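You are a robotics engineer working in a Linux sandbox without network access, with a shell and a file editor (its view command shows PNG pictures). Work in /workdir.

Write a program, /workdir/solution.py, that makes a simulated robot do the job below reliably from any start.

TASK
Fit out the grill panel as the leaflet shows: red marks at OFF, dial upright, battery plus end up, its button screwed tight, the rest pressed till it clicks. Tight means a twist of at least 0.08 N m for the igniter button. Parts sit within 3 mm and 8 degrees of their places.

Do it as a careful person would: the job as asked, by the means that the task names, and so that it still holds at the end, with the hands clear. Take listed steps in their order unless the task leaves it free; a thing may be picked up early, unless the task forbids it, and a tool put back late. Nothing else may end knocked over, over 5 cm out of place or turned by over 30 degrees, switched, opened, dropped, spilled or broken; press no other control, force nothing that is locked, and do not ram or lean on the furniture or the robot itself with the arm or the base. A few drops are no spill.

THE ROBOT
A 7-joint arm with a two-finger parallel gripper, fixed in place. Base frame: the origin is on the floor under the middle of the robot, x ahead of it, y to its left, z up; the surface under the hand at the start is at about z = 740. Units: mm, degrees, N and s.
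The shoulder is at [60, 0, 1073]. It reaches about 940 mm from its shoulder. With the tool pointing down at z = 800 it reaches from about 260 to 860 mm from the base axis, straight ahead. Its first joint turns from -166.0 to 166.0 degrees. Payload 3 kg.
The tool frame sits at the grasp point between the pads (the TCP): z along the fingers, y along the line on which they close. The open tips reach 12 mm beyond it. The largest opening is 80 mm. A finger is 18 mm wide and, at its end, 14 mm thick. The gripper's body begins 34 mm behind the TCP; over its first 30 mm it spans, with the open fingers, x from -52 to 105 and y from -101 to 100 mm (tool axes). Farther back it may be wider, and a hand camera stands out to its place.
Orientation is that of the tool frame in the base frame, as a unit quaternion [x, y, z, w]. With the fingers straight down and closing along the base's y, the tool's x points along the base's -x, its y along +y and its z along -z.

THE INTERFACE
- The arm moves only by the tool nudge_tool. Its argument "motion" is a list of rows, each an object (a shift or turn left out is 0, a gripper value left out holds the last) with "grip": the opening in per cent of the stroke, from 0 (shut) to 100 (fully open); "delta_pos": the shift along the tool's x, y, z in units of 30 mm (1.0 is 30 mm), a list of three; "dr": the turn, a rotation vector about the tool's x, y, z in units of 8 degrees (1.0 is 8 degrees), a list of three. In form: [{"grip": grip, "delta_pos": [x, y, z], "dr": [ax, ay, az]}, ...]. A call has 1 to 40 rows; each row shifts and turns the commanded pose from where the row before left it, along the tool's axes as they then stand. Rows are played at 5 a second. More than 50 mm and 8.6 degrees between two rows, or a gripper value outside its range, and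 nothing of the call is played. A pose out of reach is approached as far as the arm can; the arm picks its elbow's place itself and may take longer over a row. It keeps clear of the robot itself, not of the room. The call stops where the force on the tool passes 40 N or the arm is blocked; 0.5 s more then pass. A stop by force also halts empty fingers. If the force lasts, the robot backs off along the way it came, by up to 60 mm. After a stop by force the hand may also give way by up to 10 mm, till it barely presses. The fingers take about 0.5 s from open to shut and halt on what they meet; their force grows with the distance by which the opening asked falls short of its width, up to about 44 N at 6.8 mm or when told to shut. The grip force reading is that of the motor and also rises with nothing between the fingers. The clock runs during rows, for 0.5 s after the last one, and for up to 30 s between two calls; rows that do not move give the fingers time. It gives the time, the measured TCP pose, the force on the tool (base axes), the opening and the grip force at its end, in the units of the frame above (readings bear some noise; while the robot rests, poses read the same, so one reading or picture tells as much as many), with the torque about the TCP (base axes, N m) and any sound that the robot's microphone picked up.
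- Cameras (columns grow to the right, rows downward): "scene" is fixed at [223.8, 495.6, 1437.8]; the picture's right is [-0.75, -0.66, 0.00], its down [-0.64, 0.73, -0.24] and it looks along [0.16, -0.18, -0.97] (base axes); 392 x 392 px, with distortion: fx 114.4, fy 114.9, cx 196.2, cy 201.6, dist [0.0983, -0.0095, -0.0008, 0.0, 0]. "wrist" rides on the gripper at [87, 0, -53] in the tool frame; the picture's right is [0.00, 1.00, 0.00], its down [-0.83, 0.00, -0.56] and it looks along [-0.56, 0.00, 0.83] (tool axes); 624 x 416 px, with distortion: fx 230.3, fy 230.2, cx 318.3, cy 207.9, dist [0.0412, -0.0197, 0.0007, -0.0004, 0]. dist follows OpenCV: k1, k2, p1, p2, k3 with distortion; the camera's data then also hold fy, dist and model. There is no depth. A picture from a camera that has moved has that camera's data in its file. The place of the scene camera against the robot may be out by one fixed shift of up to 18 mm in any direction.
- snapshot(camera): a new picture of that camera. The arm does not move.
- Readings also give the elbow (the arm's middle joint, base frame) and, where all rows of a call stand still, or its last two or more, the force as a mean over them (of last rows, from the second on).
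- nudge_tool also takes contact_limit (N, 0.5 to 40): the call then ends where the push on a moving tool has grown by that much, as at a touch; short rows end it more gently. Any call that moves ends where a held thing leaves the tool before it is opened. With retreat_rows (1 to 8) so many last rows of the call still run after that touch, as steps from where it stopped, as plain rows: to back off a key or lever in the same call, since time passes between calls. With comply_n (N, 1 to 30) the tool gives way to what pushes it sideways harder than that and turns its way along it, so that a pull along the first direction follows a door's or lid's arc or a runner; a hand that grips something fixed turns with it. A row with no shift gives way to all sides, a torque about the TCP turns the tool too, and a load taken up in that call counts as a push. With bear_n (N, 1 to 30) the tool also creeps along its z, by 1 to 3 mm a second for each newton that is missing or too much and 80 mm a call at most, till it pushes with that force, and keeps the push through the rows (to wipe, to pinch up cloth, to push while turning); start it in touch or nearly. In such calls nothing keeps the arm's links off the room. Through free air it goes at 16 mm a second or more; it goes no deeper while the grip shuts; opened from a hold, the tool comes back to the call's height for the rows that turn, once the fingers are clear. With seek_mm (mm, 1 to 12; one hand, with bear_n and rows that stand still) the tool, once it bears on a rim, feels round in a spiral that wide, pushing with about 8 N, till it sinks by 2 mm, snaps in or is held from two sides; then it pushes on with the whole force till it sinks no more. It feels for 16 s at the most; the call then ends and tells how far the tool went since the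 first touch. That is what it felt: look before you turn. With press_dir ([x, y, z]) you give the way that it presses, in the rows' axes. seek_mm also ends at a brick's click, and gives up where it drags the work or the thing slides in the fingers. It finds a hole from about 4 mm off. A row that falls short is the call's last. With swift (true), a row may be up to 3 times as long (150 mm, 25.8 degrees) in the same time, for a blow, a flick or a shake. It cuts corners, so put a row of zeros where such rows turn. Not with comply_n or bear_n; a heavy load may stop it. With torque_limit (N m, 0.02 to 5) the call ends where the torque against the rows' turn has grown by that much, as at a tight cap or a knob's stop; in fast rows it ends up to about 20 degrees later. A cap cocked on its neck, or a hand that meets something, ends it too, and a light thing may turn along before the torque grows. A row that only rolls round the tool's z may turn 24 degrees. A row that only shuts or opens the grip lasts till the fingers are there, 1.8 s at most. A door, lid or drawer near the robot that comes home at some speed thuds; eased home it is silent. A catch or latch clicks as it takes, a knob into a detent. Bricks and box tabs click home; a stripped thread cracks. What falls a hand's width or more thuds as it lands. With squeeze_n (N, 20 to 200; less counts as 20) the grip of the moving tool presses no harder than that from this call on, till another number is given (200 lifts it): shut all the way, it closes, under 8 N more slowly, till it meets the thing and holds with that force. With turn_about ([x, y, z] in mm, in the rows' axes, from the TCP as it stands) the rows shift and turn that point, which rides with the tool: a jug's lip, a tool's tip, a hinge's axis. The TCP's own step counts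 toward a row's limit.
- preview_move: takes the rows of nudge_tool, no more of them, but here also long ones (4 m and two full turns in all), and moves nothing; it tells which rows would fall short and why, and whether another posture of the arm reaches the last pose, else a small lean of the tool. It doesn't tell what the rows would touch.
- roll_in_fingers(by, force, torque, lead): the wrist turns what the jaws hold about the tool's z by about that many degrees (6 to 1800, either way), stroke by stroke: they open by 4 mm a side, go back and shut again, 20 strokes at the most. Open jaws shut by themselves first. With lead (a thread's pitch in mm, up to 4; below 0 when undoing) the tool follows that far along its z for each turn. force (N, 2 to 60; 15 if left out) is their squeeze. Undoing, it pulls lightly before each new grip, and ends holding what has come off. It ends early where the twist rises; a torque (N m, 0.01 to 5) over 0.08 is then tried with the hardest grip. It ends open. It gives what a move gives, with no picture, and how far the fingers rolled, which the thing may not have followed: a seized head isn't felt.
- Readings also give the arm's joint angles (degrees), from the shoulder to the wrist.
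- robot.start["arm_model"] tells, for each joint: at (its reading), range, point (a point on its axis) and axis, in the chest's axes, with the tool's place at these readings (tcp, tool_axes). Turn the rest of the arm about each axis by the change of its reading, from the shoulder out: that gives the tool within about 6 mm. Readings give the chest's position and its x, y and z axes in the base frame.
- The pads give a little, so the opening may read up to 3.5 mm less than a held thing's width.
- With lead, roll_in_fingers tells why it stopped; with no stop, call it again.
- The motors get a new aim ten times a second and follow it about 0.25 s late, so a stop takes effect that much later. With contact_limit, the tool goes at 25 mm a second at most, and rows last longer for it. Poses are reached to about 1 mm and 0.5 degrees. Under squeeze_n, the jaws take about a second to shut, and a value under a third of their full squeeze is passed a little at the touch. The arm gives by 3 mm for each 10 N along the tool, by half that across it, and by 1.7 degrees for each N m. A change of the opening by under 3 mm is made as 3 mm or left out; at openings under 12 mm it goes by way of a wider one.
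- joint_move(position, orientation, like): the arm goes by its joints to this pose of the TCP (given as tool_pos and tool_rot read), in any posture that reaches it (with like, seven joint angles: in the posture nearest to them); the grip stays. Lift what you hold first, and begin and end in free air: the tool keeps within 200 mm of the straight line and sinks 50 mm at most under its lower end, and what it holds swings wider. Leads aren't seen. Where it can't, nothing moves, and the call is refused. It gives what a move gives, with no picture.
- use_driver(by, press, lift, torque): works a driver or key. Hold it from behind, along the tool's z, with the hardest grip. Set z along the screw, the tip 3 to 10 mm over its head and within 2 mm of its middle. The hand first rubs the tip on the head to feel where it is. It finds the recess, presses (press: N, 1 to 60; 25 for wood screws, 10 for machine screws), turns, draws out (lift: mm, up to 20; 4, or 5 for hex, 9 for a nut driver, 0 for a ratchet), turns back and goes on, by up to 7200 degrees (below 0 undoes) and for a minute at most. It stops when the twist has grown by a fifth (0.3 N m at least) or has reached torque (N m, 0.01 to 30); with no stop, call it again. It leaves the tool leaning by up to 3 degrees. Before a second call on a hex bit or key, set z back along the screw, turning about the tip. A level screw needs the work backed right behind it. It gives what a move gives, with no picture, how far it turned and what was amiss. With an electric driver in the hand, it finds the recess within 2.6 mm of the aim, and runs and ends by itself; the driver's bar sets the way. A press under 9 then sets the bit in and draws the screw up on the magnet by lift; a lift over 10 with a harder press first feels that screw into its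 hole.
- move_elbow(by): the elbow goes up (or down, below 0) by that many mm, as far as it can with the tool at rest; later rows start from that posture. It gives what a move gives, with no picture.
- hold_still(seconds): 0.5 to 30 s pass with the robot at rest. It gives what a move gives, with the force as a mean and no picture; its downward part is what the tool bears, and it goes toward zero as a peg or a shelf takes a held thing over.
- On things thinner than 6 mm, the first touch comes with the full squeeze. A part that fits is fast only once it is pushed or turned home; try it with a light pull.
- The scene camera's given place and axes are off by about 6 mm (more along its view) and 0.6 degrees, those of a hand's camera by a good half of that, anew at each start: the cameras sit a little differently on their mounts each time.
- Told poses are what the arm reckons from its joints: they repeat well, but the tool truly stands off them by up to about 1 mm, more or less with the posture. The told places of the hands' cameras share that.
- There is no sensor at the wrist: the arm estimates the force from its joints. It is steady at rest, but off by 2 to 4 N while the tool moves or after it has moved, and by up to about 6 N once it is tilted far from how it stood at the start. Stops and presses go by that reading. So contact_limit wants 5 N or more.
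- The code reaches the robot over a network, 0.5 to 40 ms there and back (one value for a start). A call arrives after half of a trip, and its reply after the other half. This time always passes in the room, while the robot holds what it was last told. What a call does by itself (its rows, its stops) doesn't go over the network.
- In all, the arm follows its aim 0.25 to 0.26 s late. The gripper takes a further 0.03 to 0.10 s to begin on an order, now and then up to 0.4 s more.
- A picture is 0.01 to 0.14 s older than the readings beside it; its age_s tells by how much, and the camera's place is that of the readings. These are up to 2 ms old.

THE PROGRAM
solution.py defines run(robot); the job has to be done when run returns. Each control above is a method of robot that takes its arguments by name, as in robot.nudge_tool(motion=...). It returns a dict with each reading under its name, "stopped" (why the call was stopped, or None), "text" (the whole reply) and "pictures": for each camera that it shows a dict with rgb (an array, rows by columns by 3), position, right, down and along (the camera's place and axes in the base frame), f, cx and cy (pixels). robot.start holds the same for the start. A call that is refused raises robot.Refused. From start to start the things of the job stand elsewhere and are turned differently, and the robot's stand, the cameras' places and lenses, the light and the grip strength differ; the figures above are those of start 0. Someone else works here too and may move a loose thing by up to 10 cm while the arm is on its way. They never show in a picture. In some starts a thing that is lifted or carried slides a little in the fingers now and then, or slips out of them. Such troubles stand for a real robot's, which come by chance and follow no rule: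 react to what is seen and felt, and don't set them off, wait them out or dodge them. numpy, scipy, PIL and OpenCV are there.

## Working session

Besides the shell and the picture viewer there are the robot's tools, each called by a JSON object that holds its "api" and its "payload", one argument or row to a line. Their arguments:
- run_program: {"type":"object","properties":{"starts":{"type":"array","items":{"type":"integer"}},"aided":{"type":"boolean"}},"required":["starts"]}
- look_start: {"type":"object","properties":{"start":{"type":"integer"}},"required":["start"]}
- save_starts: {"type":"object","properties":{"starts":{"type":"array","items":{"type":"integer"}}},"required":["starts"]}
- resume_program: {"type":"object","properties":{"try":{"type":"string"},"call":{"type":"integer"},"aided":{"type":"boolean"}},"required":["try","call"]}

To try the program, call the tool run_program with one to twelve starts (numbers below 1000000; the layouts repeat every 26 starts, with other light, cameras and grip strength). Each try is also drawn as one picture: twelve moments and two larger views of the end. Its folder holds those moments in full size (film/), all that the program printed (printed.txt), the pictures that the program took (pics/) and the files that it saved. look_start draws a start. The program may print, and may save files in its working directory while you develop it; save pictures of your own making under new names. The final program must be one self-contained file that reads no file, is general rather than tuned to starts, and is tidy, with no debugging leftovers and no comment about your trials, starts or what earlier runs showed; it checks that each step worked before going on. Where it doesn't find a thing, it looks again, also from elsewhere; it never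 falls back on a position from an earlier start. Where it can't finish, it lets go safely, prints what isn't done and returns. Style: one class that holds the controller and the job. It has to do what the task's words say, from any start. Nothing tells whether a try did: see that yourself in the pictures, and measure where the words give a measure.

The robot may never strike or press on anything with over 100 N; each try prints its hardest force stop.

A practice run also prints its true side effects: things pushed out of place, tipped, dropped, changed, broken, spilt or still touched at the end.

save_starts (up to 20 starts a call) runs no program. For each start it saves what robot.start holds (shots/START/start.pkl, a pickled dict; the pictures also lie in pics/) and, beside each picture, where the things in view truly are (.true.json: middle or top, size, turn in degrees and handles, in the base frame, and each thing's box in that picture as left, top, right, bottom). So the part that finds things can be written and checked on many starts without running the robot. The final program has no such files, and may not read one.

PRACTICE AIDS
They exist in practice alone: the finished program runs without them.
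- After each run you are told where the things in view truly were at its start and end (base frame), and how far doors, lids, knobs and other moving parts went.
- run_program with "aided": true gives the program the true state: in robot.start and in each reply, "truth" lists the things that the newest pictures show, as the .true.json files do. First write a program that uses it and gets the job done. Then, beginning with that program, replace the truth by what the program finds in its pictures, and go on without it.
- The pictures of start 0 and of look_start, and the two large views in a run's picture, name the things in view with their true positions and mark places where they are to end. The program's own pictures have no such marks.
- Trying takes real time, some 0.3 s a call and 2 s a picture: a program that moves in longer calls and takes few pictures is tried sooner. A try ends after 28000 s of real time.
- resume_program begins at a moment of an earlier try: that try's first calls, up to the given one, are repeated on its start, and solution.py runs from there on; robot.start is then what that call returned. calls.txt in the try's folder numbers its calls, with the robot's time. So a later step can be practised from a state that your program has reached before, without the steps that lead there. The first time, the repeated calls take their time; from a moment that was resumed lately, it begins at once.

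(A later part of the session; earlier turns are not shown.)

```bash
cd /workdir && cat src/d_panel.py src/e_parts.py
```

```text
    # ------------------------------------------------------------- colours

    def plan_view(self, view, image, frame, xs, ys):
        """The image as seen from above, on the plane of frame, and where it shows that plane."""
        grid = np.stack(np.broadcast_arrays(xs[None, :], ys[:, None], 0.0), -1)
        local = apply(inv(self.camera(view)) @ frame, grid)
        at = self.project(view, local)
        size = np.array(view.rgb.shape[1::-1])
        seen = (np.all((at > 0) & (at < size - 1), -1) & (local[..., 2] > 0.45 * np.linalg.norm(local, axis=-1)))
        return self.sample(image, at), seen

    @staticmethod
    def tones(rgb):
        """Log ratios of red to green and of green to blue, and log brightness."""
        log = np.log(rgb + 6.0)
        return np.stack([log[..., 0] - log[..., 1], log[..., 1] - log[..., 2], np.log(rgb.mean(-1) + 6.0)], -1)

    def table_tone(self, view):
        """The tones of the table in this picture: the commonest brown."""
        tones = self.tones(cv2.blur(view.rgb, (3, 3))[::3, ::3].reshape(-1, 3))
        brown = tones[(np.abs(tones[:, 0] - 0.3) < 0.2) & (np.abs(tones[:, 1] - 0.25) < 0.17) & (tones[:, 2] > 3.6)]
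        if len(brown) < 300:
            return np.array([0.28, 0.25, 4.7])
        middle = np.median(brown, 0)
        for _ in range(4):
            near = np.argsort(np.abs(brown - middle)[:, :2].sum(1))[:len(brown) // 2]
            middle = np.median(brown[near], 0)
        return middle

    def usual_colour(self, view, colour):
        return np.array(COLOURS[colour], float)

    # ----------------------------------------------------------- the panel

    def spot_panel(self, view):
        """The likeliest pose of the panel: a pale oblong with table all round it."""
        tones = self.tones(view.rgb) - self.table_tone(view)
        cool = np.clip((-0.22 - tones[..., 0] - tones[..., 1]) / 0.08, -1, 1)
        maps = np.dstack([np.where(tones[..., 2] > -0.8, cool, -1), -cool]).astype(np.float32)
        maps[self.render(view, self.fingers(view)) > 0] = 0
        cell, best = 5.0, (-1.0, None)
        xs, ys = np.arange(-600, 600, cell), np.arange(200, 950, cell)
        inner, outer = (tuple(int(s / cell) // 2 * 2 + 1 for s in np.array(PANEL_SIZE[:2]) + more) for more in (0, 50))
        for bearing in np.arange(-180, 180, 2.5):
            frame = shift(*self.shoulder[:2], self.table_z + PANEL_SIZE[2]) @ turn(z=bearing)
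            plan, seen = self.plan_view(view, maps, frame, xs, ys)
            inside, around = (cv2.boxFilter(plan * seen[..., None], -1, size, normalize=False,
                                            borderType=cv2.BORDER_CONSTANT) for size in (inner, outer))
            score = (inside[..., 0] / np.prod(inner) + (around - inside)[..., 1] / (np.prod(outer) - np.prod(inner))) / 2
            score[:, np.abs(xs) > 400] = -1
            row, column = np.unravel_index(np.argmax(score), score.shape)
            if score[row, column] > best[0]:
                best = (float(score[row, column]), frame @ shift(xs[column], ys[row], 0))
        return best

    def calibrate(self, views, reaches):
        """Fit the panel's place and the seat of the wrist camera to pictures from several sides."""
        spread = np.array([4, 4, 6, 0.5, 0.5, 0.5, 30, 30, 1, 5])
        for reach in reaches:
            panel = self.panel
            matched = [(view, None, self.find_edges(view, (PANEL, panel), [], self.fingers(view), reach))
                       for view in views]
            if len(views) > 2:
                matched += [(view, body[1], self.find_edges(view, body, [], [], reach))
                            for view in views for body in self.fingers(view)]
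            weight = np.concatenate([edges.weight for _, _, edges in matched])
            start = np.r_[self.mount_error[:3, 3], turn_of(self.mount_error),
                          0, 0, panel[2, 3] - self.table_z - PANEL_SIZE[2], 0]

            def poses(x):
                return twist(x[:6]), panel @ shift(x[6], x[7], x[8] - start[8]) @ turn(z=x[9])

            def misfits(x):
                error, pose = poses(x)
                return np.concatenate([self.misfit(view, edges, inv(view.told @ error) @ (pose if at is None else at))
                                       for view, at, edges in matched])

            found = least_squares(lambda x: np.r_[self.robust(misfits(x), weight, reach / 3) / 4, x / spread],
                                  start, x_scale=spread, max_nfev=15).x
            self.mount_error, self.panel = poses(found)
        trust = sum(edges.trust.sum() for _, _, edges in matched)
        return (weight * (np.abs(misfits(found)) < 1.0)).sum() / max(trust, 100)

    def look_on_panel(self, point, distance, choices):
        """Look at a point of the panel's frame; bearings count from the way to its back."""
        back = heading(self.panel[:3, 1])
        return self.look_at(apply(self.panel, point), distance, [(back + b, steep) for b, steep in choices])

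    def find_panel(self):
        """Find the panel from a safe height, then measure it and the camera's seat from near by."""
        _, hint = self.spot_panel(self.make_view(self.robot.start["pictures"]["scene"], False))
        for bearing in (heading(hint[:3, 3] - self.shoulder), 0, 45, -45, 80, -80):
            self.panel, self.furniture, self.mount_error = None, [], np.eye(4)
            self.travel(shift(*self.shoulder[:2], self.table_z + 320) @ turn(z=bearing) @ shift(420, 0, 0)
                        @ downward(0, 4))
            views = [self.look()]
            score, self.panel = self.spot_panel(views[0])
            if score < 0.45 or self.calibrate(views, (6, 4, 2)) < 0.3:
                continue
            self.furniture = self.rough_furniture()
            for point, distance, choices in CALIBRATION_LOOKS:
                view = self.look_on_panel(point, distance, choices)
                if view is not None:
                    views.append(view)
                    share = self.calibrate(views, (10, 5, 2.5))
            if len(views) > 3 and share > 0.5:
                self.calibrate(views, (2, 1.5))
                self.table_z = self.table[2, 3]
                self.furniture = ([block(self.table @ pose, *ranges) for pose, *ranges in FURNITURE]
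                                  + [block(self.panel, (-225, 225), (-60, 60), (-PANEL_SIZE[2], 0))]
                                  + [block(self.panel, (x - 4, x + 4), (-4, 4), (0, STEM_HEIGHT), True) for x in VALVES])
                return views
        raise Failure("the panel was not found")

    def rough_furniture(self):
        """Room for all that may stand round the panel, till it has been measured."""
        table = self.panel @ shift(0, 0, -PANEL_SIZE[2])
        return [block(table, (-900, 900), (-400, 500), (0, 85)),
                block(table @ shift(0, 145, 0) @ turn(x=54), (-235, 235), (0, 345), (-200, 10)),
                block(table, (-900, 900), (370, 500), (0, 330))]

    # ------------------------------------------------------ the loose parts

    @property
    def table(self):
        return self.panel @ shift(0, 0, -PANEL_SIZE[2])

    def ground(self, view):
        """Masks of the pixels that would show the bare table and the bare face of the panel."""
        height, width = view.rgb.shape[:2]
        grid = np.stack(np.meshgrid(np.arange(0, width, 3) + 1, np.arange(0, height, 3) + 1), -1)
        eye = apply(inv(self.table), self.camera(view)[:3, 3])
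        spots = apply(inv(self.table), self.on_plane(view, grid, self.table[2, 3]))
        low, high = np.array(WORK_AREA).T
        inside = np.all((spots[:, :2] > low) & (spots[:, :2] < high), 1)
        for pose, *ranges in FURNITURE:
            start = apply(inv(pose), eye)
            cuts = (np.array(ranges).T[:, None] - start) / (apply(inv(pose), spots) - start + 1e-9)
            inside &= cuts.min(0).max(1).clip(0) > cuts.max(0).min(1).clip(max=1)
        inside = np.kron(inside.reshape(grid.shape[:2]), np.ones((3, 3), bool))[:height, :width]
        colours = self.render(view, [(PANEL, self.panel)] + self.fingers(view))
        colours[self.render(view, [(SHAPES[thing.kind], thing.pose) for thing in self.fitted]) > 0] = FLANK
        colours[-22:] = FINGER
        shrink = np.ones((5, 5), np.uint8)
        return [cv2.erode(mask.astype(np.uint8), shrink) > 0 for mask in (inside & (colours == 0), colours == STEEL)]

    def against_table(self, view, on_table):
        """Warmth, greenness and brightness, less those of the table near by, in sun or shade."""
        tones = self.tones(cv2.GaussianBlur(view.rgb, (0, 0), 0.6)) - self.table_tone(view)
        tones = np.dstack([tones[..., 0] + tones[..., 1], tones[..., 1] - tones[..., 0], tones[..., 2]]).astype(np.float32)
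        small = cv2.blur(tones, (3, 3))[1::4, 1::4]
        brown = on_table[1::4, 1::4] & (np.abs(small[..., 0] + 0.02) < 0.3) & (np.abs(small[..., 1]) < 0.11)
        gain = np.float32([250, 250, 70])
        coded = np.clip(small * gain + 128, 0, 255).astype(np.uint8)
        coded[~brown] = 255 * (np.indices(brown.shape).sum(0) % 2)[~brown][:, None]
        size = int(np.clip(8000 / (self.camera(view)[2, 3] - self.table[2, 3]), 15, 51)) | 1
        local = (cv2.medianBlur(coded, size) - np.float32(128)) / gain
        local *= np.clip(cv2.blur(brown.astype(np.float32), (size, size)) * 10 - 1, 0, 1)[..., None]
        return tones - cv2.resize(local, tones.shape[1::-1])

    def weigh(self, view):
        """For each pixel and colour, the log odds of that colour against the bare ground."""
        on_table, on_panel = self.ground(view)
        tones = self.against_table(view, on_table)
        chance = {colour: 0.01 + sum(share / np.prod(spread) / 15.7 * np.exp(
            -0.5 * (((tones - np.float32(mean)) / np.float32(spread)) ** 2).sum(-1)) for share, mean, spread in mixture)
            for colour, mixture in TONES.items()}
        bare = np.where(on_panel, chance[STEEL] + 0.2 * chance[METAL], chance[TABLE] + 0.3 * chance[WOOD])
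        view.odds = np.zeros(tones.shape[:2] + (16,), np.float32)
        for colour in set(TONES) - {TABLE}:
            view.odds[..., colour] = np.clip(np.log(chance[colour] / (chance[TABLE] if colour == WOOD else bare)), -3, 3)
        view.odds[on_panel, WOOD] = 0
        view.odds[on_panel, METAL] = 0
        view.open, view.on_panel = on_table | on_panel, on_panel
        view.odds[~view.open] = 0

    def window(self, view, point, radius, taken):
        """The odds round a point, coarsened to about a pixel for 1.5 mm; None if it is hardly seen."""
        at = self.pixels(view, point + np.vstack([np.zeros(3), np.eye(3)]))
        steps = at[1:] - at[0]
        camera = inv(self.camera(view))
        size = np.array(view.rgb.shape[1::-1])
        if apply(camera, point)[2] < 50 or np.any(at[0] < 4) or np.any(at[0] > size - 5):
            return None
        density = np.linalg.svd(steps)[1][0]
        coarse = max(1, int(density * 1.5 + 0.3))
        half = int(radius * density / coarse) + 1
        origin = np.rint(at[0]).astype(int) - half * coarse
        span = (2 * half + 1) * coarse
        low, high = np.maximum(origin, 0), np.minimum(origin + span, size)
        source = np.s_[low[1]:high[1], low[0]:high[0]]
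        odds = np.zeros((span, span, 16), np.float32)
        part = odds[low[1] - origin[1]:high[1] - origin[1], low[0] - origin[0]:high[0] - origin[0]]
        part[...] = np.where(taken[source][..., None], np.minimum(view.odds[source], 0) * 0.3, view.odds[source])
        part[..., 15] = view.open[source]
        odds = odds.reshape(2 * half + 1, coarse, 2 * half + 1, coarse, 16).mean((1, 3))
        seen = odds[half * 2 // 3:half * 4 // 3, half * 2 // 3:half * 4 // 3, 15].mean()
        return Record(view=view, camera=camera, odds=odds, origin=origin, scale=1 / coarse, half=half,
                      steps=steps / coarse, worth=seen * min(density, 1.2)) if seen > 0.15 else None

    def shape_of(self, kind, pose):
        """What shows of a loose thing."""
        in_block = kind == "battery" and pose[2, 2] > 0.9 and abs(pose[2, 3] - self.table_z - BATTERY_FOOT) < 10
        return BATTERY_IN_BLOCK if in_block else SHAPES[kind]

    def stencil(self, window, kind, pose):
        canvas = np.zeros(window.odds.shape[:2], np.uint8)
        self.draw(window.view, canvas, self.shape_of(kind, pose), window.camera @ pose, window.origin, window.scale)
        if pose[2, 2] < -0.9:
            canvas[canvas == METAL] = STEEL
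        return canvas

    def evidence(self, windows, kind, pose):
        """The log odds that the thing is there, and over how many open pixels they are summed."""
        total = area = 0.0
        for window in windows:
            canvas = self.stencil(window, kind, pose)
            rows, columns = np.nonzero(canvas)
            total += window.odds[rows, columns, canvas[rows, columns]].sum()
            area += window.odds[rows, columns, 15].sum()
        return total, area

    def best_shift(self, windows, kind, pose, shifts):
        """The best of these level shifts of a pose, and its log odds."""
        total = np.zeros(len(shifts), np.float32)
        for window in windows:
            canvas = self.stencil(window, kind, pose)
            x, y, width, height = cv2.boundingRect(canvas)
            if width == 0:
                continue
            patch = canvas[y:y + height, x:x + width]
            scores = sum(cv2.matchTemplate(window.planes[colour], (patch == colour).astype(np.float32), cv2.TM_CCORR)
                         for colour in np.flatnonzero(np.bincount(patch.ravel())[1:]) + 1)
            total += self.sample(scores, (shifts @ window.steps[:2] + [x, y])[None])[0]
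        best = int(np.argmax(total))
        return float(total[best]), shift(*shifts[best], 0) @ pose

    def polish(self, windows, thing):
        """Climb to the best place, turn and spin of a resting thing."""
        moves = [lambda by, pose: shift(by, 0, 0) @ pose, lambda by, pose: shift(0, by, 0) @ pose,
                 lambda by, pose: self.turned_about_middle(thing.kind, pose, 4 * by)]
        if thing.rolls:
            moves.append(lambda by, pose: pose @ turn(z=8 * by))
        thing.score, thing.area = self.evidence(windows, thing.kind, thing.pose)
        for step in (2.0, 2.0, 1.0, 1.0, 0.5):
            for move in moves:
                for by in (step, -step):
                    pose = move(by, thing.pose)
                    score, area = self.evidence(windows, thing.kind, pose)
                    if score > thing.score:
                        thing.score, thing.area, thing.pose = score, area, pose
                        break
        return thing

    @staticmethod
    def turned_about_middle(kind, pose, by):
        middle = apply(pose, [0, 0, HEIGHTS[kind] / 2])
        return shift(middle) @ turn(z=by) @ shift(-middle) @ pose

    def identify(self, views, taken, spot, kinds):
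        """The thing and pose that best explain the pictures near a spot on the table or the panel."""
        radius, play = (125, 30) if kinds == ["block"] else (62, 24)
        windows = [self.window(view, spot + [0, 0, 18], radius, mask) for view, mask in zip(views, taken)]
        windows = sorted(filter(None, windows), key=lambda window: -window.worth)[:3]
        if not windows:
            return None
        for window in windows:
            window.planes = np.ascontiguousarray(window.odds.transpose(2, 0, 1))
        shifts = np.stack(np.meshgrid(*[np.arange(-play, play + 1, 1.5)] * 2), -1).reshape(-1, 2)
        guesses = []
        for kind in kinds:
            for tilt, spins, period in RESTS[kind]:
                lifts = (0, BATTERY_FOOT) if (kind, tilt) == ("battery", 0) else (0,)
                rests = [shift(0, 0, lift) @ resting(kind, tilt, spin) for spin in spins for lift in lifts]
                step = 10 if kind == "block" else 30 if len(spins) > 1 else 20
                tries = [self.best_shift(windows[:2], kind, shift(spot) @ turn(z=yaw) @ rest, shifts)
                         for yaw in np.arange(0, period, step) for rest in rests]
                for score, pose in sorted(tries, key=lambda t: -t[0])[:2]:
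                    guesses.append(Record(kind=kind, pose=pose, tilt=tilt, rolls=len(spins) > 1, score=score))
        best = sorted(guesses, key=self.merit)[-7:]
        return max((self.polish(windows, guess) for guess in best), key=self.merit)

    @staticmethod
    def merit(guess):
        """Ways of lying that are seldom met need clearly better evidence."""
        return guess.score * (1.0 if guess.tilt in (0, 54, 81, 83) else 0.94)

    def claim(self, view, thing):
        """The pixels that a thing explains."""
        mask = (self.render(view, [(SHAPES[thing.kind], thing.pose)]) > 0).astype(np.uint8)
        mask = cv2.dilate(mask, np.ones((3, 3), np.uint8)) > 0
        if thing.kind == "block":
            mask &= view.odds[..., [BLUE, WHITE, RED, BLACK]].max(-1) < 0.3
        return mask

    def clues(self, view, taken, colours):
        """Spots where the picture shows something that is not explained yet, with their areas."""
        mask = ((view.odds[..., colours].max(-1) > 1.2) & ~taken).astype(np.uint8)
        mask = cv2.morphologyEx(cv2.morphologyEx(mask, cv2.MORPH_CLOSE, np.ones((3, 3))), cv2.MORPH_OPEN, np.ones((3, 3)))
        count, labels, stats, _ = cv2.connectedComponentsWithStats(mask)
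        depth = cv2.distanceTransform(cv2.copyMakeBorder(mask, 1, 1, 1, 1, cv2.BORDER_CONSTANT), cv2.DIST_L2, 3)[1:-1, 1:-1]
        found = []
        for label in range(1, count):
            rows, columns = np.nonzero(labels == label)
            inner = depth[rows, columns] > 0.6 * depth[rows, columns].max()
            rows, columns = rows[inner], columns[inner]
            k = np.argmin((rows - rows.mean()) ** 2 + (columns - columns.mean()) ** 2)
            level = (self.panel if view.on_panel[rows[k], columns[k]] else self.table)[2, 3]
            spot, *beside = self.on_plane(view, [columns[k], rows[k]] + np.eye(3, 2, -1), level + 20)
            area = np.linalg.norm(np.cross(*(beside - spot)))
            if area < 14 and stats[label, cv2.CC_STAT_AREA] * area > 110 and depth[rows[k], columns[k]] ** 2 * area > 12:
                found.append((stats[label, cv2.CC_STAT_AREA] * np.sqrt(area), np.r_[spot[:2], level]))
        return found

    def explain(self, views, centre=None, radius=np.inf):
        """Add to the known things those that these pictures show besides."""
        for view in views:
            if view.odds is None:
                self.weigh(view)
        taken = [np.any([np.zeros_like(view.open)] + [self.claim(view, thing) for thing in self.things], 0)
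                 for view in views]
        added = []
        for kinds, colours in ((["block"], [WOOD]), (list(SHAPES)[:-1], [BLACK, RIBS, RED, BLUE, WHITE])):
            tried = []
            for _ in range(24):
                clues = [clue for view, mask in zip(views, taken) for clue in self.clues(view, mask, colours)
                         if all(np.linalg.norm(clue[1] - spot) > 12 for spot in tried)
                         and (centre is None or np.linalg.norm((clue[1] - centre)[:2]) < radius)]
                if not clues or kinds == ["block"] and (len(tried) > 2 or self.known("block")):
                    break
                tried.append(max(clues, key=lambda clue: clue[0])[1])
                thing = self.identify(views, taken, tried[-1], kinds)
                if thing is not None and np.linalg.norm((middle_of(thing) - tried[-1])[:2]) > 15:
                    again = self.identify(views, taken, np.r_[middle_of(thing)[:2], tried[-1][2]], kinds)
                    thing = max(filter(None, (thing, again)), key=self.merit)
                if thing is not None and self.is_credible(thing):
                    self.things.append(thing)
                    added.append(thing)
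                    taken = [mask | self.claim(view, thing) for view, mask in zip(views, taken)]
        return added

    def is_credible(self, thing):
        """Whether the evidence is good, and the thing would not stand inside another."""
        others = [b for other in self.things if {other.kind, thing.kind} != {"block", "battery"}
                  for b in blocks_of(other.kind, other.pose)]
        others.append(block(self.panel, (-225, 225), (-60, 60), (-PANEL_SIZE[2], 0)))
        return (thing.score > (600 if thing.kind == "block" else 60) and thing.score > 0.6 * thing.area
                and clearances(blocks_of(thing.kind, thing.pose), others).min() > -5)

    def known(self, kind):
        return sorted((thing for thing in self.things if thing.kind == kind), key=lambda thing: -thing.score)

    def survey(self, looks):
        """Look over the whole table from above and note where everything lies."""
        self.open_to(0)
        views = [self.look_on_panel((*spot, -PANEL_SIZE[2]), distance, choices) for spot, distance, choices in looks]
        views = [view for view in views if view is not None]
        self.forget_moved(views)
        self.explain(views)

    def inspect(self, spot):
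        """Look at a spot from two sides, and work out afresh what lies there; gives those things."""
        outward = heading(spot - self.shoulder)
        ways = [(0, 80), (0, 68), (30, 72), (-30, 72), (70, 62), (-70, 62), (110, 62), (-110, 62), (45, 55), (-45, 55),
                (180, 80), (150, 68), (-150, 68), (0, 56), (60, 80), (-60, 80), (25, 46), (-25, 46), (0, 44)]
        views = []
        for distance in (190, 190, 250, 250, 320):
            fresh = [(outward + bearing, steepness) for bearing, steepness in ways if all(
                angle((downward(outward + bearing, 56 - steepness) @ MOUNT)[:3, 2], view.told[:3, 2]) > 27 for view in views)]
            view = self.look_at(spot, distance, fresh) if len(views) < 2 else None
            if view is not None:
                views.append(view)
        if not views:
            return []
        near = [thing for thing in self.things if np.linalg.norm((middle_of(thing) - spot)[:2]) < 65]
        self.things = [thing for thing in self.things if thing not in near]
        self.gone += near
        self.forget_moved(views)
        found = self.explain(views, spot, 190)
        for thing in found:
            self.refine(thing, views)
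        return [thing for thing in found if np.linalg.norm((middle_of(thing) - spot)[:2]) < 65]

    def forget_moved(self, views):
        """Drop the things that these pictures should show but do not."""
        for view in views:
            if view.odds is None:
                self.weigh(view)
        for thing in list(self.things):
            windows = [self.window(view, middle_of(thing), 85 if thing.kind == "block" else 42, np.zeros_like(view.open))
                       for view in views]
            score, area = self.evidence([window for window in windows if window is not None], thing.kind, thing.pose)
            if area > 60 and score < 0.3 * area:
                self.things.remove(thing)
                self.gone.insert(0, thing)

    def refine(self, thing, views):
        """Fit a resting thing's edges closely."""
        start, middle = thing.pose, middle_of(thing)
        spread = np.array([3, 3, 0.4, 0.7, 0.7, 6, 12 if thing.rolls else 0.01])
        if not thing.tilt % 180:
            spread[3:5] = 0.2

        def pose_of(x):
            return shift(middle) @ twist(x[:6]) @ shift(-middle) @ start @ turn(z=x[6])

        thing.pose, _ = self.fit_edges(views, self.shape_of(thing.kind, start), pose_of, spread, reaches=(4, 2.5, 1.5))

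    def leads(self, kind):
        """Things that are, were or may be of this kind, the likeliest first."""
        def awkwardness(thing):
            on_panel = self.level_under(middle_of(thing)) > self.table_z + 1
            return abs(np.linalg.norm((middle_of(thing) - self.shoulder)[:2]) - 520) + 3 * thing.tilt - 2000 * on_panel

        return (sorted(self.known(kind), key=awkwardness) + [thing for thing in self.gone if thing.kind == kind][:3]
                + sorted((thing for thing in self.things if self.missing(thing.kind) < 0), key=lambda thing: -thing.tilt))

    def find(self, kind):
        """A loose thing of this kind, just measured from near by."""
        tried = []
        for looks in SURVEYS[::-1] + (None,):
            for _ in range(10):
                spots = [middle_of(thing) for thing in self.leads(kind)]
                spots = [spot for spot in spots if all(np.linalg.norm((spot - other)[:2]) > 20 for other in tried)]
                if not spots:
                    break
                tried.append(np.r_[spots[0][:2], min(spots[0][2], self.level_under(spots[0]) + 40)])
                found = [thing for thing in self.inspect(tried[-1]) if thing.kind == kind]
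                if found:
                    return min(found, key=lambda thing: np.linalg.norm(middle_of(thing) - tried[-1]))
            if looks:
                self.survey(looks)
                tried = []
        return None
```

```bash
cd /workdir && cat src/f_grasp.py
```

```text
    # ------------------------------------------------------ planning grasps

    @staticmethod
    def grasp(kind, centre, back, closing, approach, width, cost=0.0):
        """A hold on a part, in its frame: the pads close on centre, with the TCP so far back from it."""
        pose = shift(centre - back * approach)
        pose[:3, :3] = np.c_[np.cross(closing, approach), closing, approach]
        return Record(pose=pose, centre=centre, width=width, span=np.ptp(corners_of(kind) @ closing), cost=cost)

    @staticmethod
    def closings(widths):
        """Level lines along which the fingers can close on an upright part, with its widths."""
        step = 15 if len(widths) == 1 else 90
        return [(np.r_[polar(1, a), 0], widths[a // 90 % len(widths)]) for a in range(0, 360, step)]

    def grasps_from_above(self, thing):
        grip = GRIPS[thing.kind]
        return [self.grasp(thing.kind, UP * height, 0, closing, -UP, width, (height - grip.above[0]) / 4)
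                for closing, width in self.closings(grip.above_widths) for height in grip.above]

    def leaning_grasps(self, thing, back=3):
        """Grasps that close along a level line and lean about it."""
        grip, up = GRIPS[thing.kind], thing.pose[2, :3]
        if thing.tilt % 180:
            level = unit(np.cross(UP, up))
            across = int(abs(level[1]) > abs(level[0])) % len(grip.side_widths)
            if len(grip.side_widths) > 1:
                level = np.eye(3)[across]
            closings, leans = [(level * sign, grip.side_widths[across]) for sign in (1, -1)], range(-57, 58, 3)
        else:
            closings, leans = self.closings(grip.side_widths), (0, -12, 12, -23, 23, -32, 32, -40, 40, -47, 47)
        found = []
        for closing, width in closings:
            for lean in leans:
                approach = turn(*closing * lean)[:3, :3] @ -unit(up - closing * (up @ closing))
                found.append(self.grasp(thing.kind, UP * grip.side, back, closing, approach, width))
        return found

    def makeshift_grasps(self, thing):
        """Grasps that only serve to move a hemmed-in part: with the very tips, or end to end."""
        grasps = [grasp for back in (9, 15) for grasp in self.leaning_grasps(thing, back)
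                  if angle((thing.pose @ grasp.pose)[:3, 2], -UP) < 25]
        if thing.tilt % 180 and thing.kind != "thermometer":
            up, height = thing.pose[2, :3], HEIGHTS[thing.kind]
            for closing in (unit(UP - up * up[2]) * sign for sign in (1, -1)):
                grasps += [self.grasp(thing.kind, UP * height / 2, back, closing, turn(*closing * lean)[:3, :3] @ -up, height)
                           for back in (3, 9, 15) for lean in (0, 10, -10, 20, -20)]
        return grasps

    def level_under(self, point):
        x, y, _ = apply(inv(self.panel), point)
        return self.panel[2, 3] if abs(x) < PANEL_SIZE[0] / 2 and abs(y) < PANEL_SIZE[1] / 2 else self.table_z

    def raised(self, grasp, pose):
        """The grasp moved up so that the finger tips stay off what the part rests on."""
        tool = pose @ grasp.pose
        lowest = apply(tool, [[9, 0, 12], [-9, 0, 12]])[:, 2].min()
        lift = max(0.0, self.level_under(tool[:3, 3]) + 2.0 - lowest)
        return Record(**{**vars(grasp), "pose": shift(pose[2, :3] * lift) @ grasp.pose})

    def access(self, pose, grasp, obstacles):
        """Cost, opening and posture for taking or leaving a part at a pose; None if it cannot be done."""
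        tool = pose @ grasp.pose

        def spare(opening):
            room = clearances(hand_blocks(tool, opening), obstacles) - HAND_MARGINS
            room[FINGER_BLOCKS, 0] += 8 * (room[FINGER_BLOCKS, 0] > 0)
            return room

        shut = spare(grasp.width).min()
        if shut < 0:
            return None
        for play in (11, 7, 4):
            opening = min(80, grasp.span + 2 * play)
            wide = spare(opening)[FINGER_BLOCKS].min()
            if wide > (1.5 if play > 4 else 0):
                break
        else:
            return None
        if min(self.room(tool @ shift(0, 0, -STANDOFF * share), obstacles, opening) for share in (0.3, 0.6, 1)) < 3:
            return None
        joints = self.posture(tool)
        if joints is None or clearances(self.arm_blocks(joints), obstacles).min() < 8:
            return None
        if any(self.solve(near, joints) is None for near in (tool @ shift(0, 0, -STANDOFF), shift(0, 0, 35) @ tool)):
            return None
        cost = self.strain(joints) + (11 - play) / 10 + 2.5 / (min(shut, wide) + 2)
        return Record(cost=cost, opening=opening, joints=joints, tool=tool)

    def plans(self, thing, grasps, goals, enough=6):
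        """Ways to take the thing and bring it to one of goals(grasp), the best first."""
        obstacles, boxy = self.obstacles(without=thing), len(GRIPS[thing.kind].side_widths) > 1
        picks = []
        for grasp in grasps:
            grasp = self.raised(grasp, thing.pose)
            options = goals(grasp)
            pick = self.access(thing.pose, grasp, obstacles) if options else None
            if pick is not None:
                leans = np.array([angle((pose @ grasp.pose)[:3, 2], -UP) for pose in (thing.pose, options[0].pose)])
                picks.append((grasp.cost + pick.cost + options[0].cost + ((leans / 50) ** 2).sum(), grasp, options))
        plans = []
        for cost, grasp, options in sorted(picks, key=lambda pick: pick[0]):
            found = len(plans)
            for goal in options:
                final = self.raised(grasp, goal.pose)
                x, _, z = apply(inv(final.pose), final.centre)
                if abs(x) > 7.5 or z > (16 if boxy else 10.5):
                    continue
                place = self.access(goal.pose, final, obstacles)
                pick = place and self.access(thing.pose, final, obstacles)
                if pick:
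                    plans.append(Record(cost=cost + place.cost + goal.cost - options[0].cost,
                                        grasp=final, pick=pick, place=place, goal=goal))
                if len(plans) > found + 5:
                    break
            enough -= len(plans) > found
            if not enough:
                break
        return sorted(plans, key=lambda plan: plan.cost)

    def room_at(self, spots, thing):
        """How far from these spots on the table the nearest other thing is."""
        return clearances([block(shift(spot), (-1, 1), (-1, 1), (2, 10)) for spot in spots],
                          self.obstacles(without=thing)[1:]).min(1)

    def free_spots(self, thing):
        """Places on the table with room all round, within easy reach."""
        spots = apply(self.table, [(x, y, 0) for x in range(-480, 481, 30) for y in range(-260, -119, 28)])
        reach, room = np.linalg.norm((spots - self.shoulder)[:, :2], axis=1), self.room_at(spots, thing)
        merit = (np.minimum(room, 120) - 0.4 * np.maximum(np.abs(reach - 500) - 60, 0)
                 - 0.04 * np.linalg.norm(spots - middle_of(thing), axis=1))
        chosen = []
        for k in np.argsort(-merit):
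            if room[k] > 45 and len(chosen) < 4 and all(np.linalg.norm(spots[k] - spot) > 70 for spot in chosen):
                chosen.append(spots[k])
        return chosen

    def laid_down(self, thing, tilt, spots):
        """Goals for a grasp: the part turned about the line of the fingers to this tilt, on these spots.

        Where the hand would have to lean too far, the part is left a little short and settles by itself.
        """
        def turned(grasp):
            level = heading(grasp.pose[:3, 1])
            for short in (0, 4, 8, 12) if thing.kind != "battery" else (0, 3):
                spin, held = min(((spin, resting(thing.kind, tilt + short * np.sign(thing.tilt - tilt), spin))
                                  for spin in (90 - level, -90 - level)), key=lambda way: (way[1] @ grasp.pose)[2, 2])
                tool = held @ grasp.pose
                tool[2, 3] = self.table_z + max(tool[2, 3], 17)
                if clearances(hand_blocks(tool, 0)[:FINGER_BLOCKS.start], [self.layer(0)]).min() > 4 and tool[2, 2] < -0.5:
                    return held, resting(thing.kind, tilt, spin), (short / 7) ** 2
            return None

        def goals(grasp):
            way = (as_it_lies, as_it_lies, 0.0) if tilt == thing.tilt else turned(grasp)
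            if way is None:
                return []
            held, settled, cost = way
            facing = heading(np.cross((held @ grasp.pose)[:3, 1], UP))
            frames = [shift(spot) @ turn(z=heading(spot - self.shoulder) + by - facing)
                      for spot in spots for by in (0, 45, -45, 90, -90, 135, -135, 180)]
            return [Record(pose=frame @ held, settled=frame @ settled, tilt=tilt, cost=cost) for frame in frames]

        foot = apply(thing.pose, corners_of(thing.kind))[:, 2].min()
        as_it_lies = shift(*-middle_of(thing)[:2], -foot) @ thing.pose
        return goals

    def plan_fitting(self, thing, seats):
        """The best way to bring the thing straight to one of its seats, or None."""
        most = SEATS[thing.kind].lean
        plans = self.plans(thing, self.grasps_from_above(thing), lambda grasp: seats) if thing.tilt < 1 else []
        if most and not plans:
            grasps = [grasp for grasp in self.leaning_grasps(thing) if angle(grasp.pose[:3, 2], -UP) < most]
            plans = self.plans(thing, grasps, lambda grasp: seats)
        return plans[0] if plans else None

    def plan_staging(self, thing, seats, ahead=2):
        """The best way to set the thing down so that it can be fitted from there, in a move or two."""
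        spots, now = self.free_spots(thing), (thing.pose, thing.tilt)
        tilts = [tilt for tilt, _, _ in RESTS[thing.kind] if thing.tilt - 100 < tilt < thing.tilt - 10
                 and (thing.kind, tilt) != ("thermometer", 0) or tilt == thing.tilt and ahead == 2]
        if (thing.kind, thing.tilt) == ("thermometer", 0):
            tilts = [54]
        ways = [(tilt, self.leaning_grasps) for tilt in tilts] + [(thing.tilt, self.makeshift_grasps)] * (thing.tilt in tilts)
        for tilt, grasps in ways:
            tried = []
            for plan in self.plans(thing, grasps(thing), self.laid_down(thing, tilt, spots), enough=4):
                if len(tried) < 6 and all(gap(plan.goal.settled, pose)[1] > 30 for pose in tried):
                    tried.append(plan.goal.settled)
                    thing.pose, thing.tilt = plan.goal.settled, tilt
                    useful = not tilt or self.plan_fitting(thing, seats) or ahead and self.plan_staging(thing, seats, ahead - 1)
                    thing.pose, thing.tilt = now
                    if useful:
                        return plan
        return None

    # --------------------------------------------------- taking and leaving

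    def pick(self, thing, plan):
        """Take the thing as planned, after a last look, and lift it."""
        self.open_to(plan.pick.opening)
        back = plan.pick.tool @ shift(0, 0, -STANDOFF)
        self.travel(back, self.solve(back, plan.pick.joints))
        view = self.look()
        self.forget_moved([view])
        self.explain([view], middle_of(thing), 110)
        before = thing.pose
        if thing in self.things:
            self.refine(thing, [view])
        if thing not in self.things or gap(before, thing.pose)[0] > 4:
            raise Failure(f"the {thing.kind} is no longer where it was")
        tool = thing.pose @ plan.grasp.pose
        if self.room(tool, self.obstacles(without=thing)[1:]) < -1:
            raise Failure(f"something has come too near the {thing.kind}")
        if not self.close_in(tool, -tool[:3, 2], (22, 8, 0), 10):
            self.move(back)
            raise Failure(f"the fingers met something on the way to the {thing.kind}")
        pose = inv(self.tool) @ thing.pose
        self.open_to(0)
        if abs(self.width + 1 - plan.grasp.width) > 3.5:
            self.open_to(plan.pick.opening)
            self.move(back)
            raise Failure(f"the {thing.kind} was missed")
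        self.things.remove(thing)
        off = apply(pose, plan.grasp.centre)[1]
        origin = Record(pose=thing.pose, settled=thing.pose, tilt=thing.tilt)
        self.held = Record(kind=thing.kind, pose=shift(0, -off, 0) @ pose, width=self.width,
                           way_back=Record(goal=origin, place=plan.pick))
        self.move(shift(0, 0, 35) @ self.tool, 8)

    def holding_at(self, pose):
        """The tool's pose that has the held part at this pose."""
        return pose @ inv(self.held.pose)

    def carry(self, pose, joints):
        tool = self.holding_at(pose)
        self.travel(tool, self.solve(tool, joints))

    def let_go(self, opening):
        """Open the fingers and draw them back."""
        self.held = None
        self.open_to(opening)
        self.glide(self.tool @ shift(0, 0, -STANDOFF), 5, contact_limit=12)

    def set_down(self, plan):
        """Put the held part on the table as planned."""
        goal = plan.goal
        self.carry(shift(0, 0, 35) @ goal.pose, plan.place.joints)
        self.close_in(self.holding_at(goal.pose), UP, (12, -6), 6)
        self.things.append(Record(kind=self.held.kind, pose=goal.settled, tilt=goal.tilt, rolls=False, score=0.0))
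        self.let_go(plan.place.opening)

    def reach_top(self, thing, top):
        """Bring the shut finger tips down on a point of a thing; gives the pose at which they should touch."""
        obstacles = self.obstacles(without=thing)
        tools = [shift(top + UP * TIP) @ downward(bearing, lean) for lean in (0, 12, -12, 24) for bearing in range(0, 360, 30)]
        for tool in sorted(tools, key=lambda tool: gap(tool, self.tool)[1] + 50 * angle(tool[:3, 2], -UP)):
            above = shift(0, 0, 35) @ tool
            joints = self.posture(above) if self.room(tool, obstacles, 0) > 3 else None
            if joints is not None and self.solve(tool, joints) is not None:
                self.open_to(0)
                self.travel(above, joints)
                self.close_in(tool, UP, (10, -8), 6)
                return tool
        raise Failure(f"the {thing.kind} cannot be reached")

    def drag_free(self, thing):
        """Slide a thing that cannot be gripped toward open room, with the finger tips on top of it."""
        middle, corners = middle_of(thing), apply(thing.pose, corners_of(thing.kind))
        self.reach_top(thing, corners[corners[:, 2] > corners[:, 2].max() - 1.5].mean(0))
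        obstacles, best = self.obstacles(without=thing)[1:], (-np.inf, None)
        for bearing in range(0, 360, 20):
            step = np.r_[polar(50, bearing), 0]
            ways = [shift(step * share + UP) for share in (0.3, 0.6, 1)]
            room = [min(self.room(way @ self.tool, obstacles, 0), clearances(blocks_of(thing.kind, way @ thing.pose), obstacles).min())
                    for way in ways]
            score = (10 * min(min(room), 0) + min(self.room_at([(middle + step) * [1, 1, 0] + UP * self.table_z], thing)[0], 70)
                     - 0.3 * abs(np.linalg.norm((middle + step - self.shoulder)[:2]) - 520))
            best = max(best, (score, step), key=lambda pair: pair[0])
        self.bear(6)
        self.call("nudge_tool", motion=self.rows_to(shift(best[1]) @ self.tool, 4), bear_n=6,
                  press_dir=(-self.tool[2, :3]).tolist())
        thing.pose = shift(best[1]) @ thing.pose
        self.move(shift(0, 0, 35) @ self.tool, 8)
```

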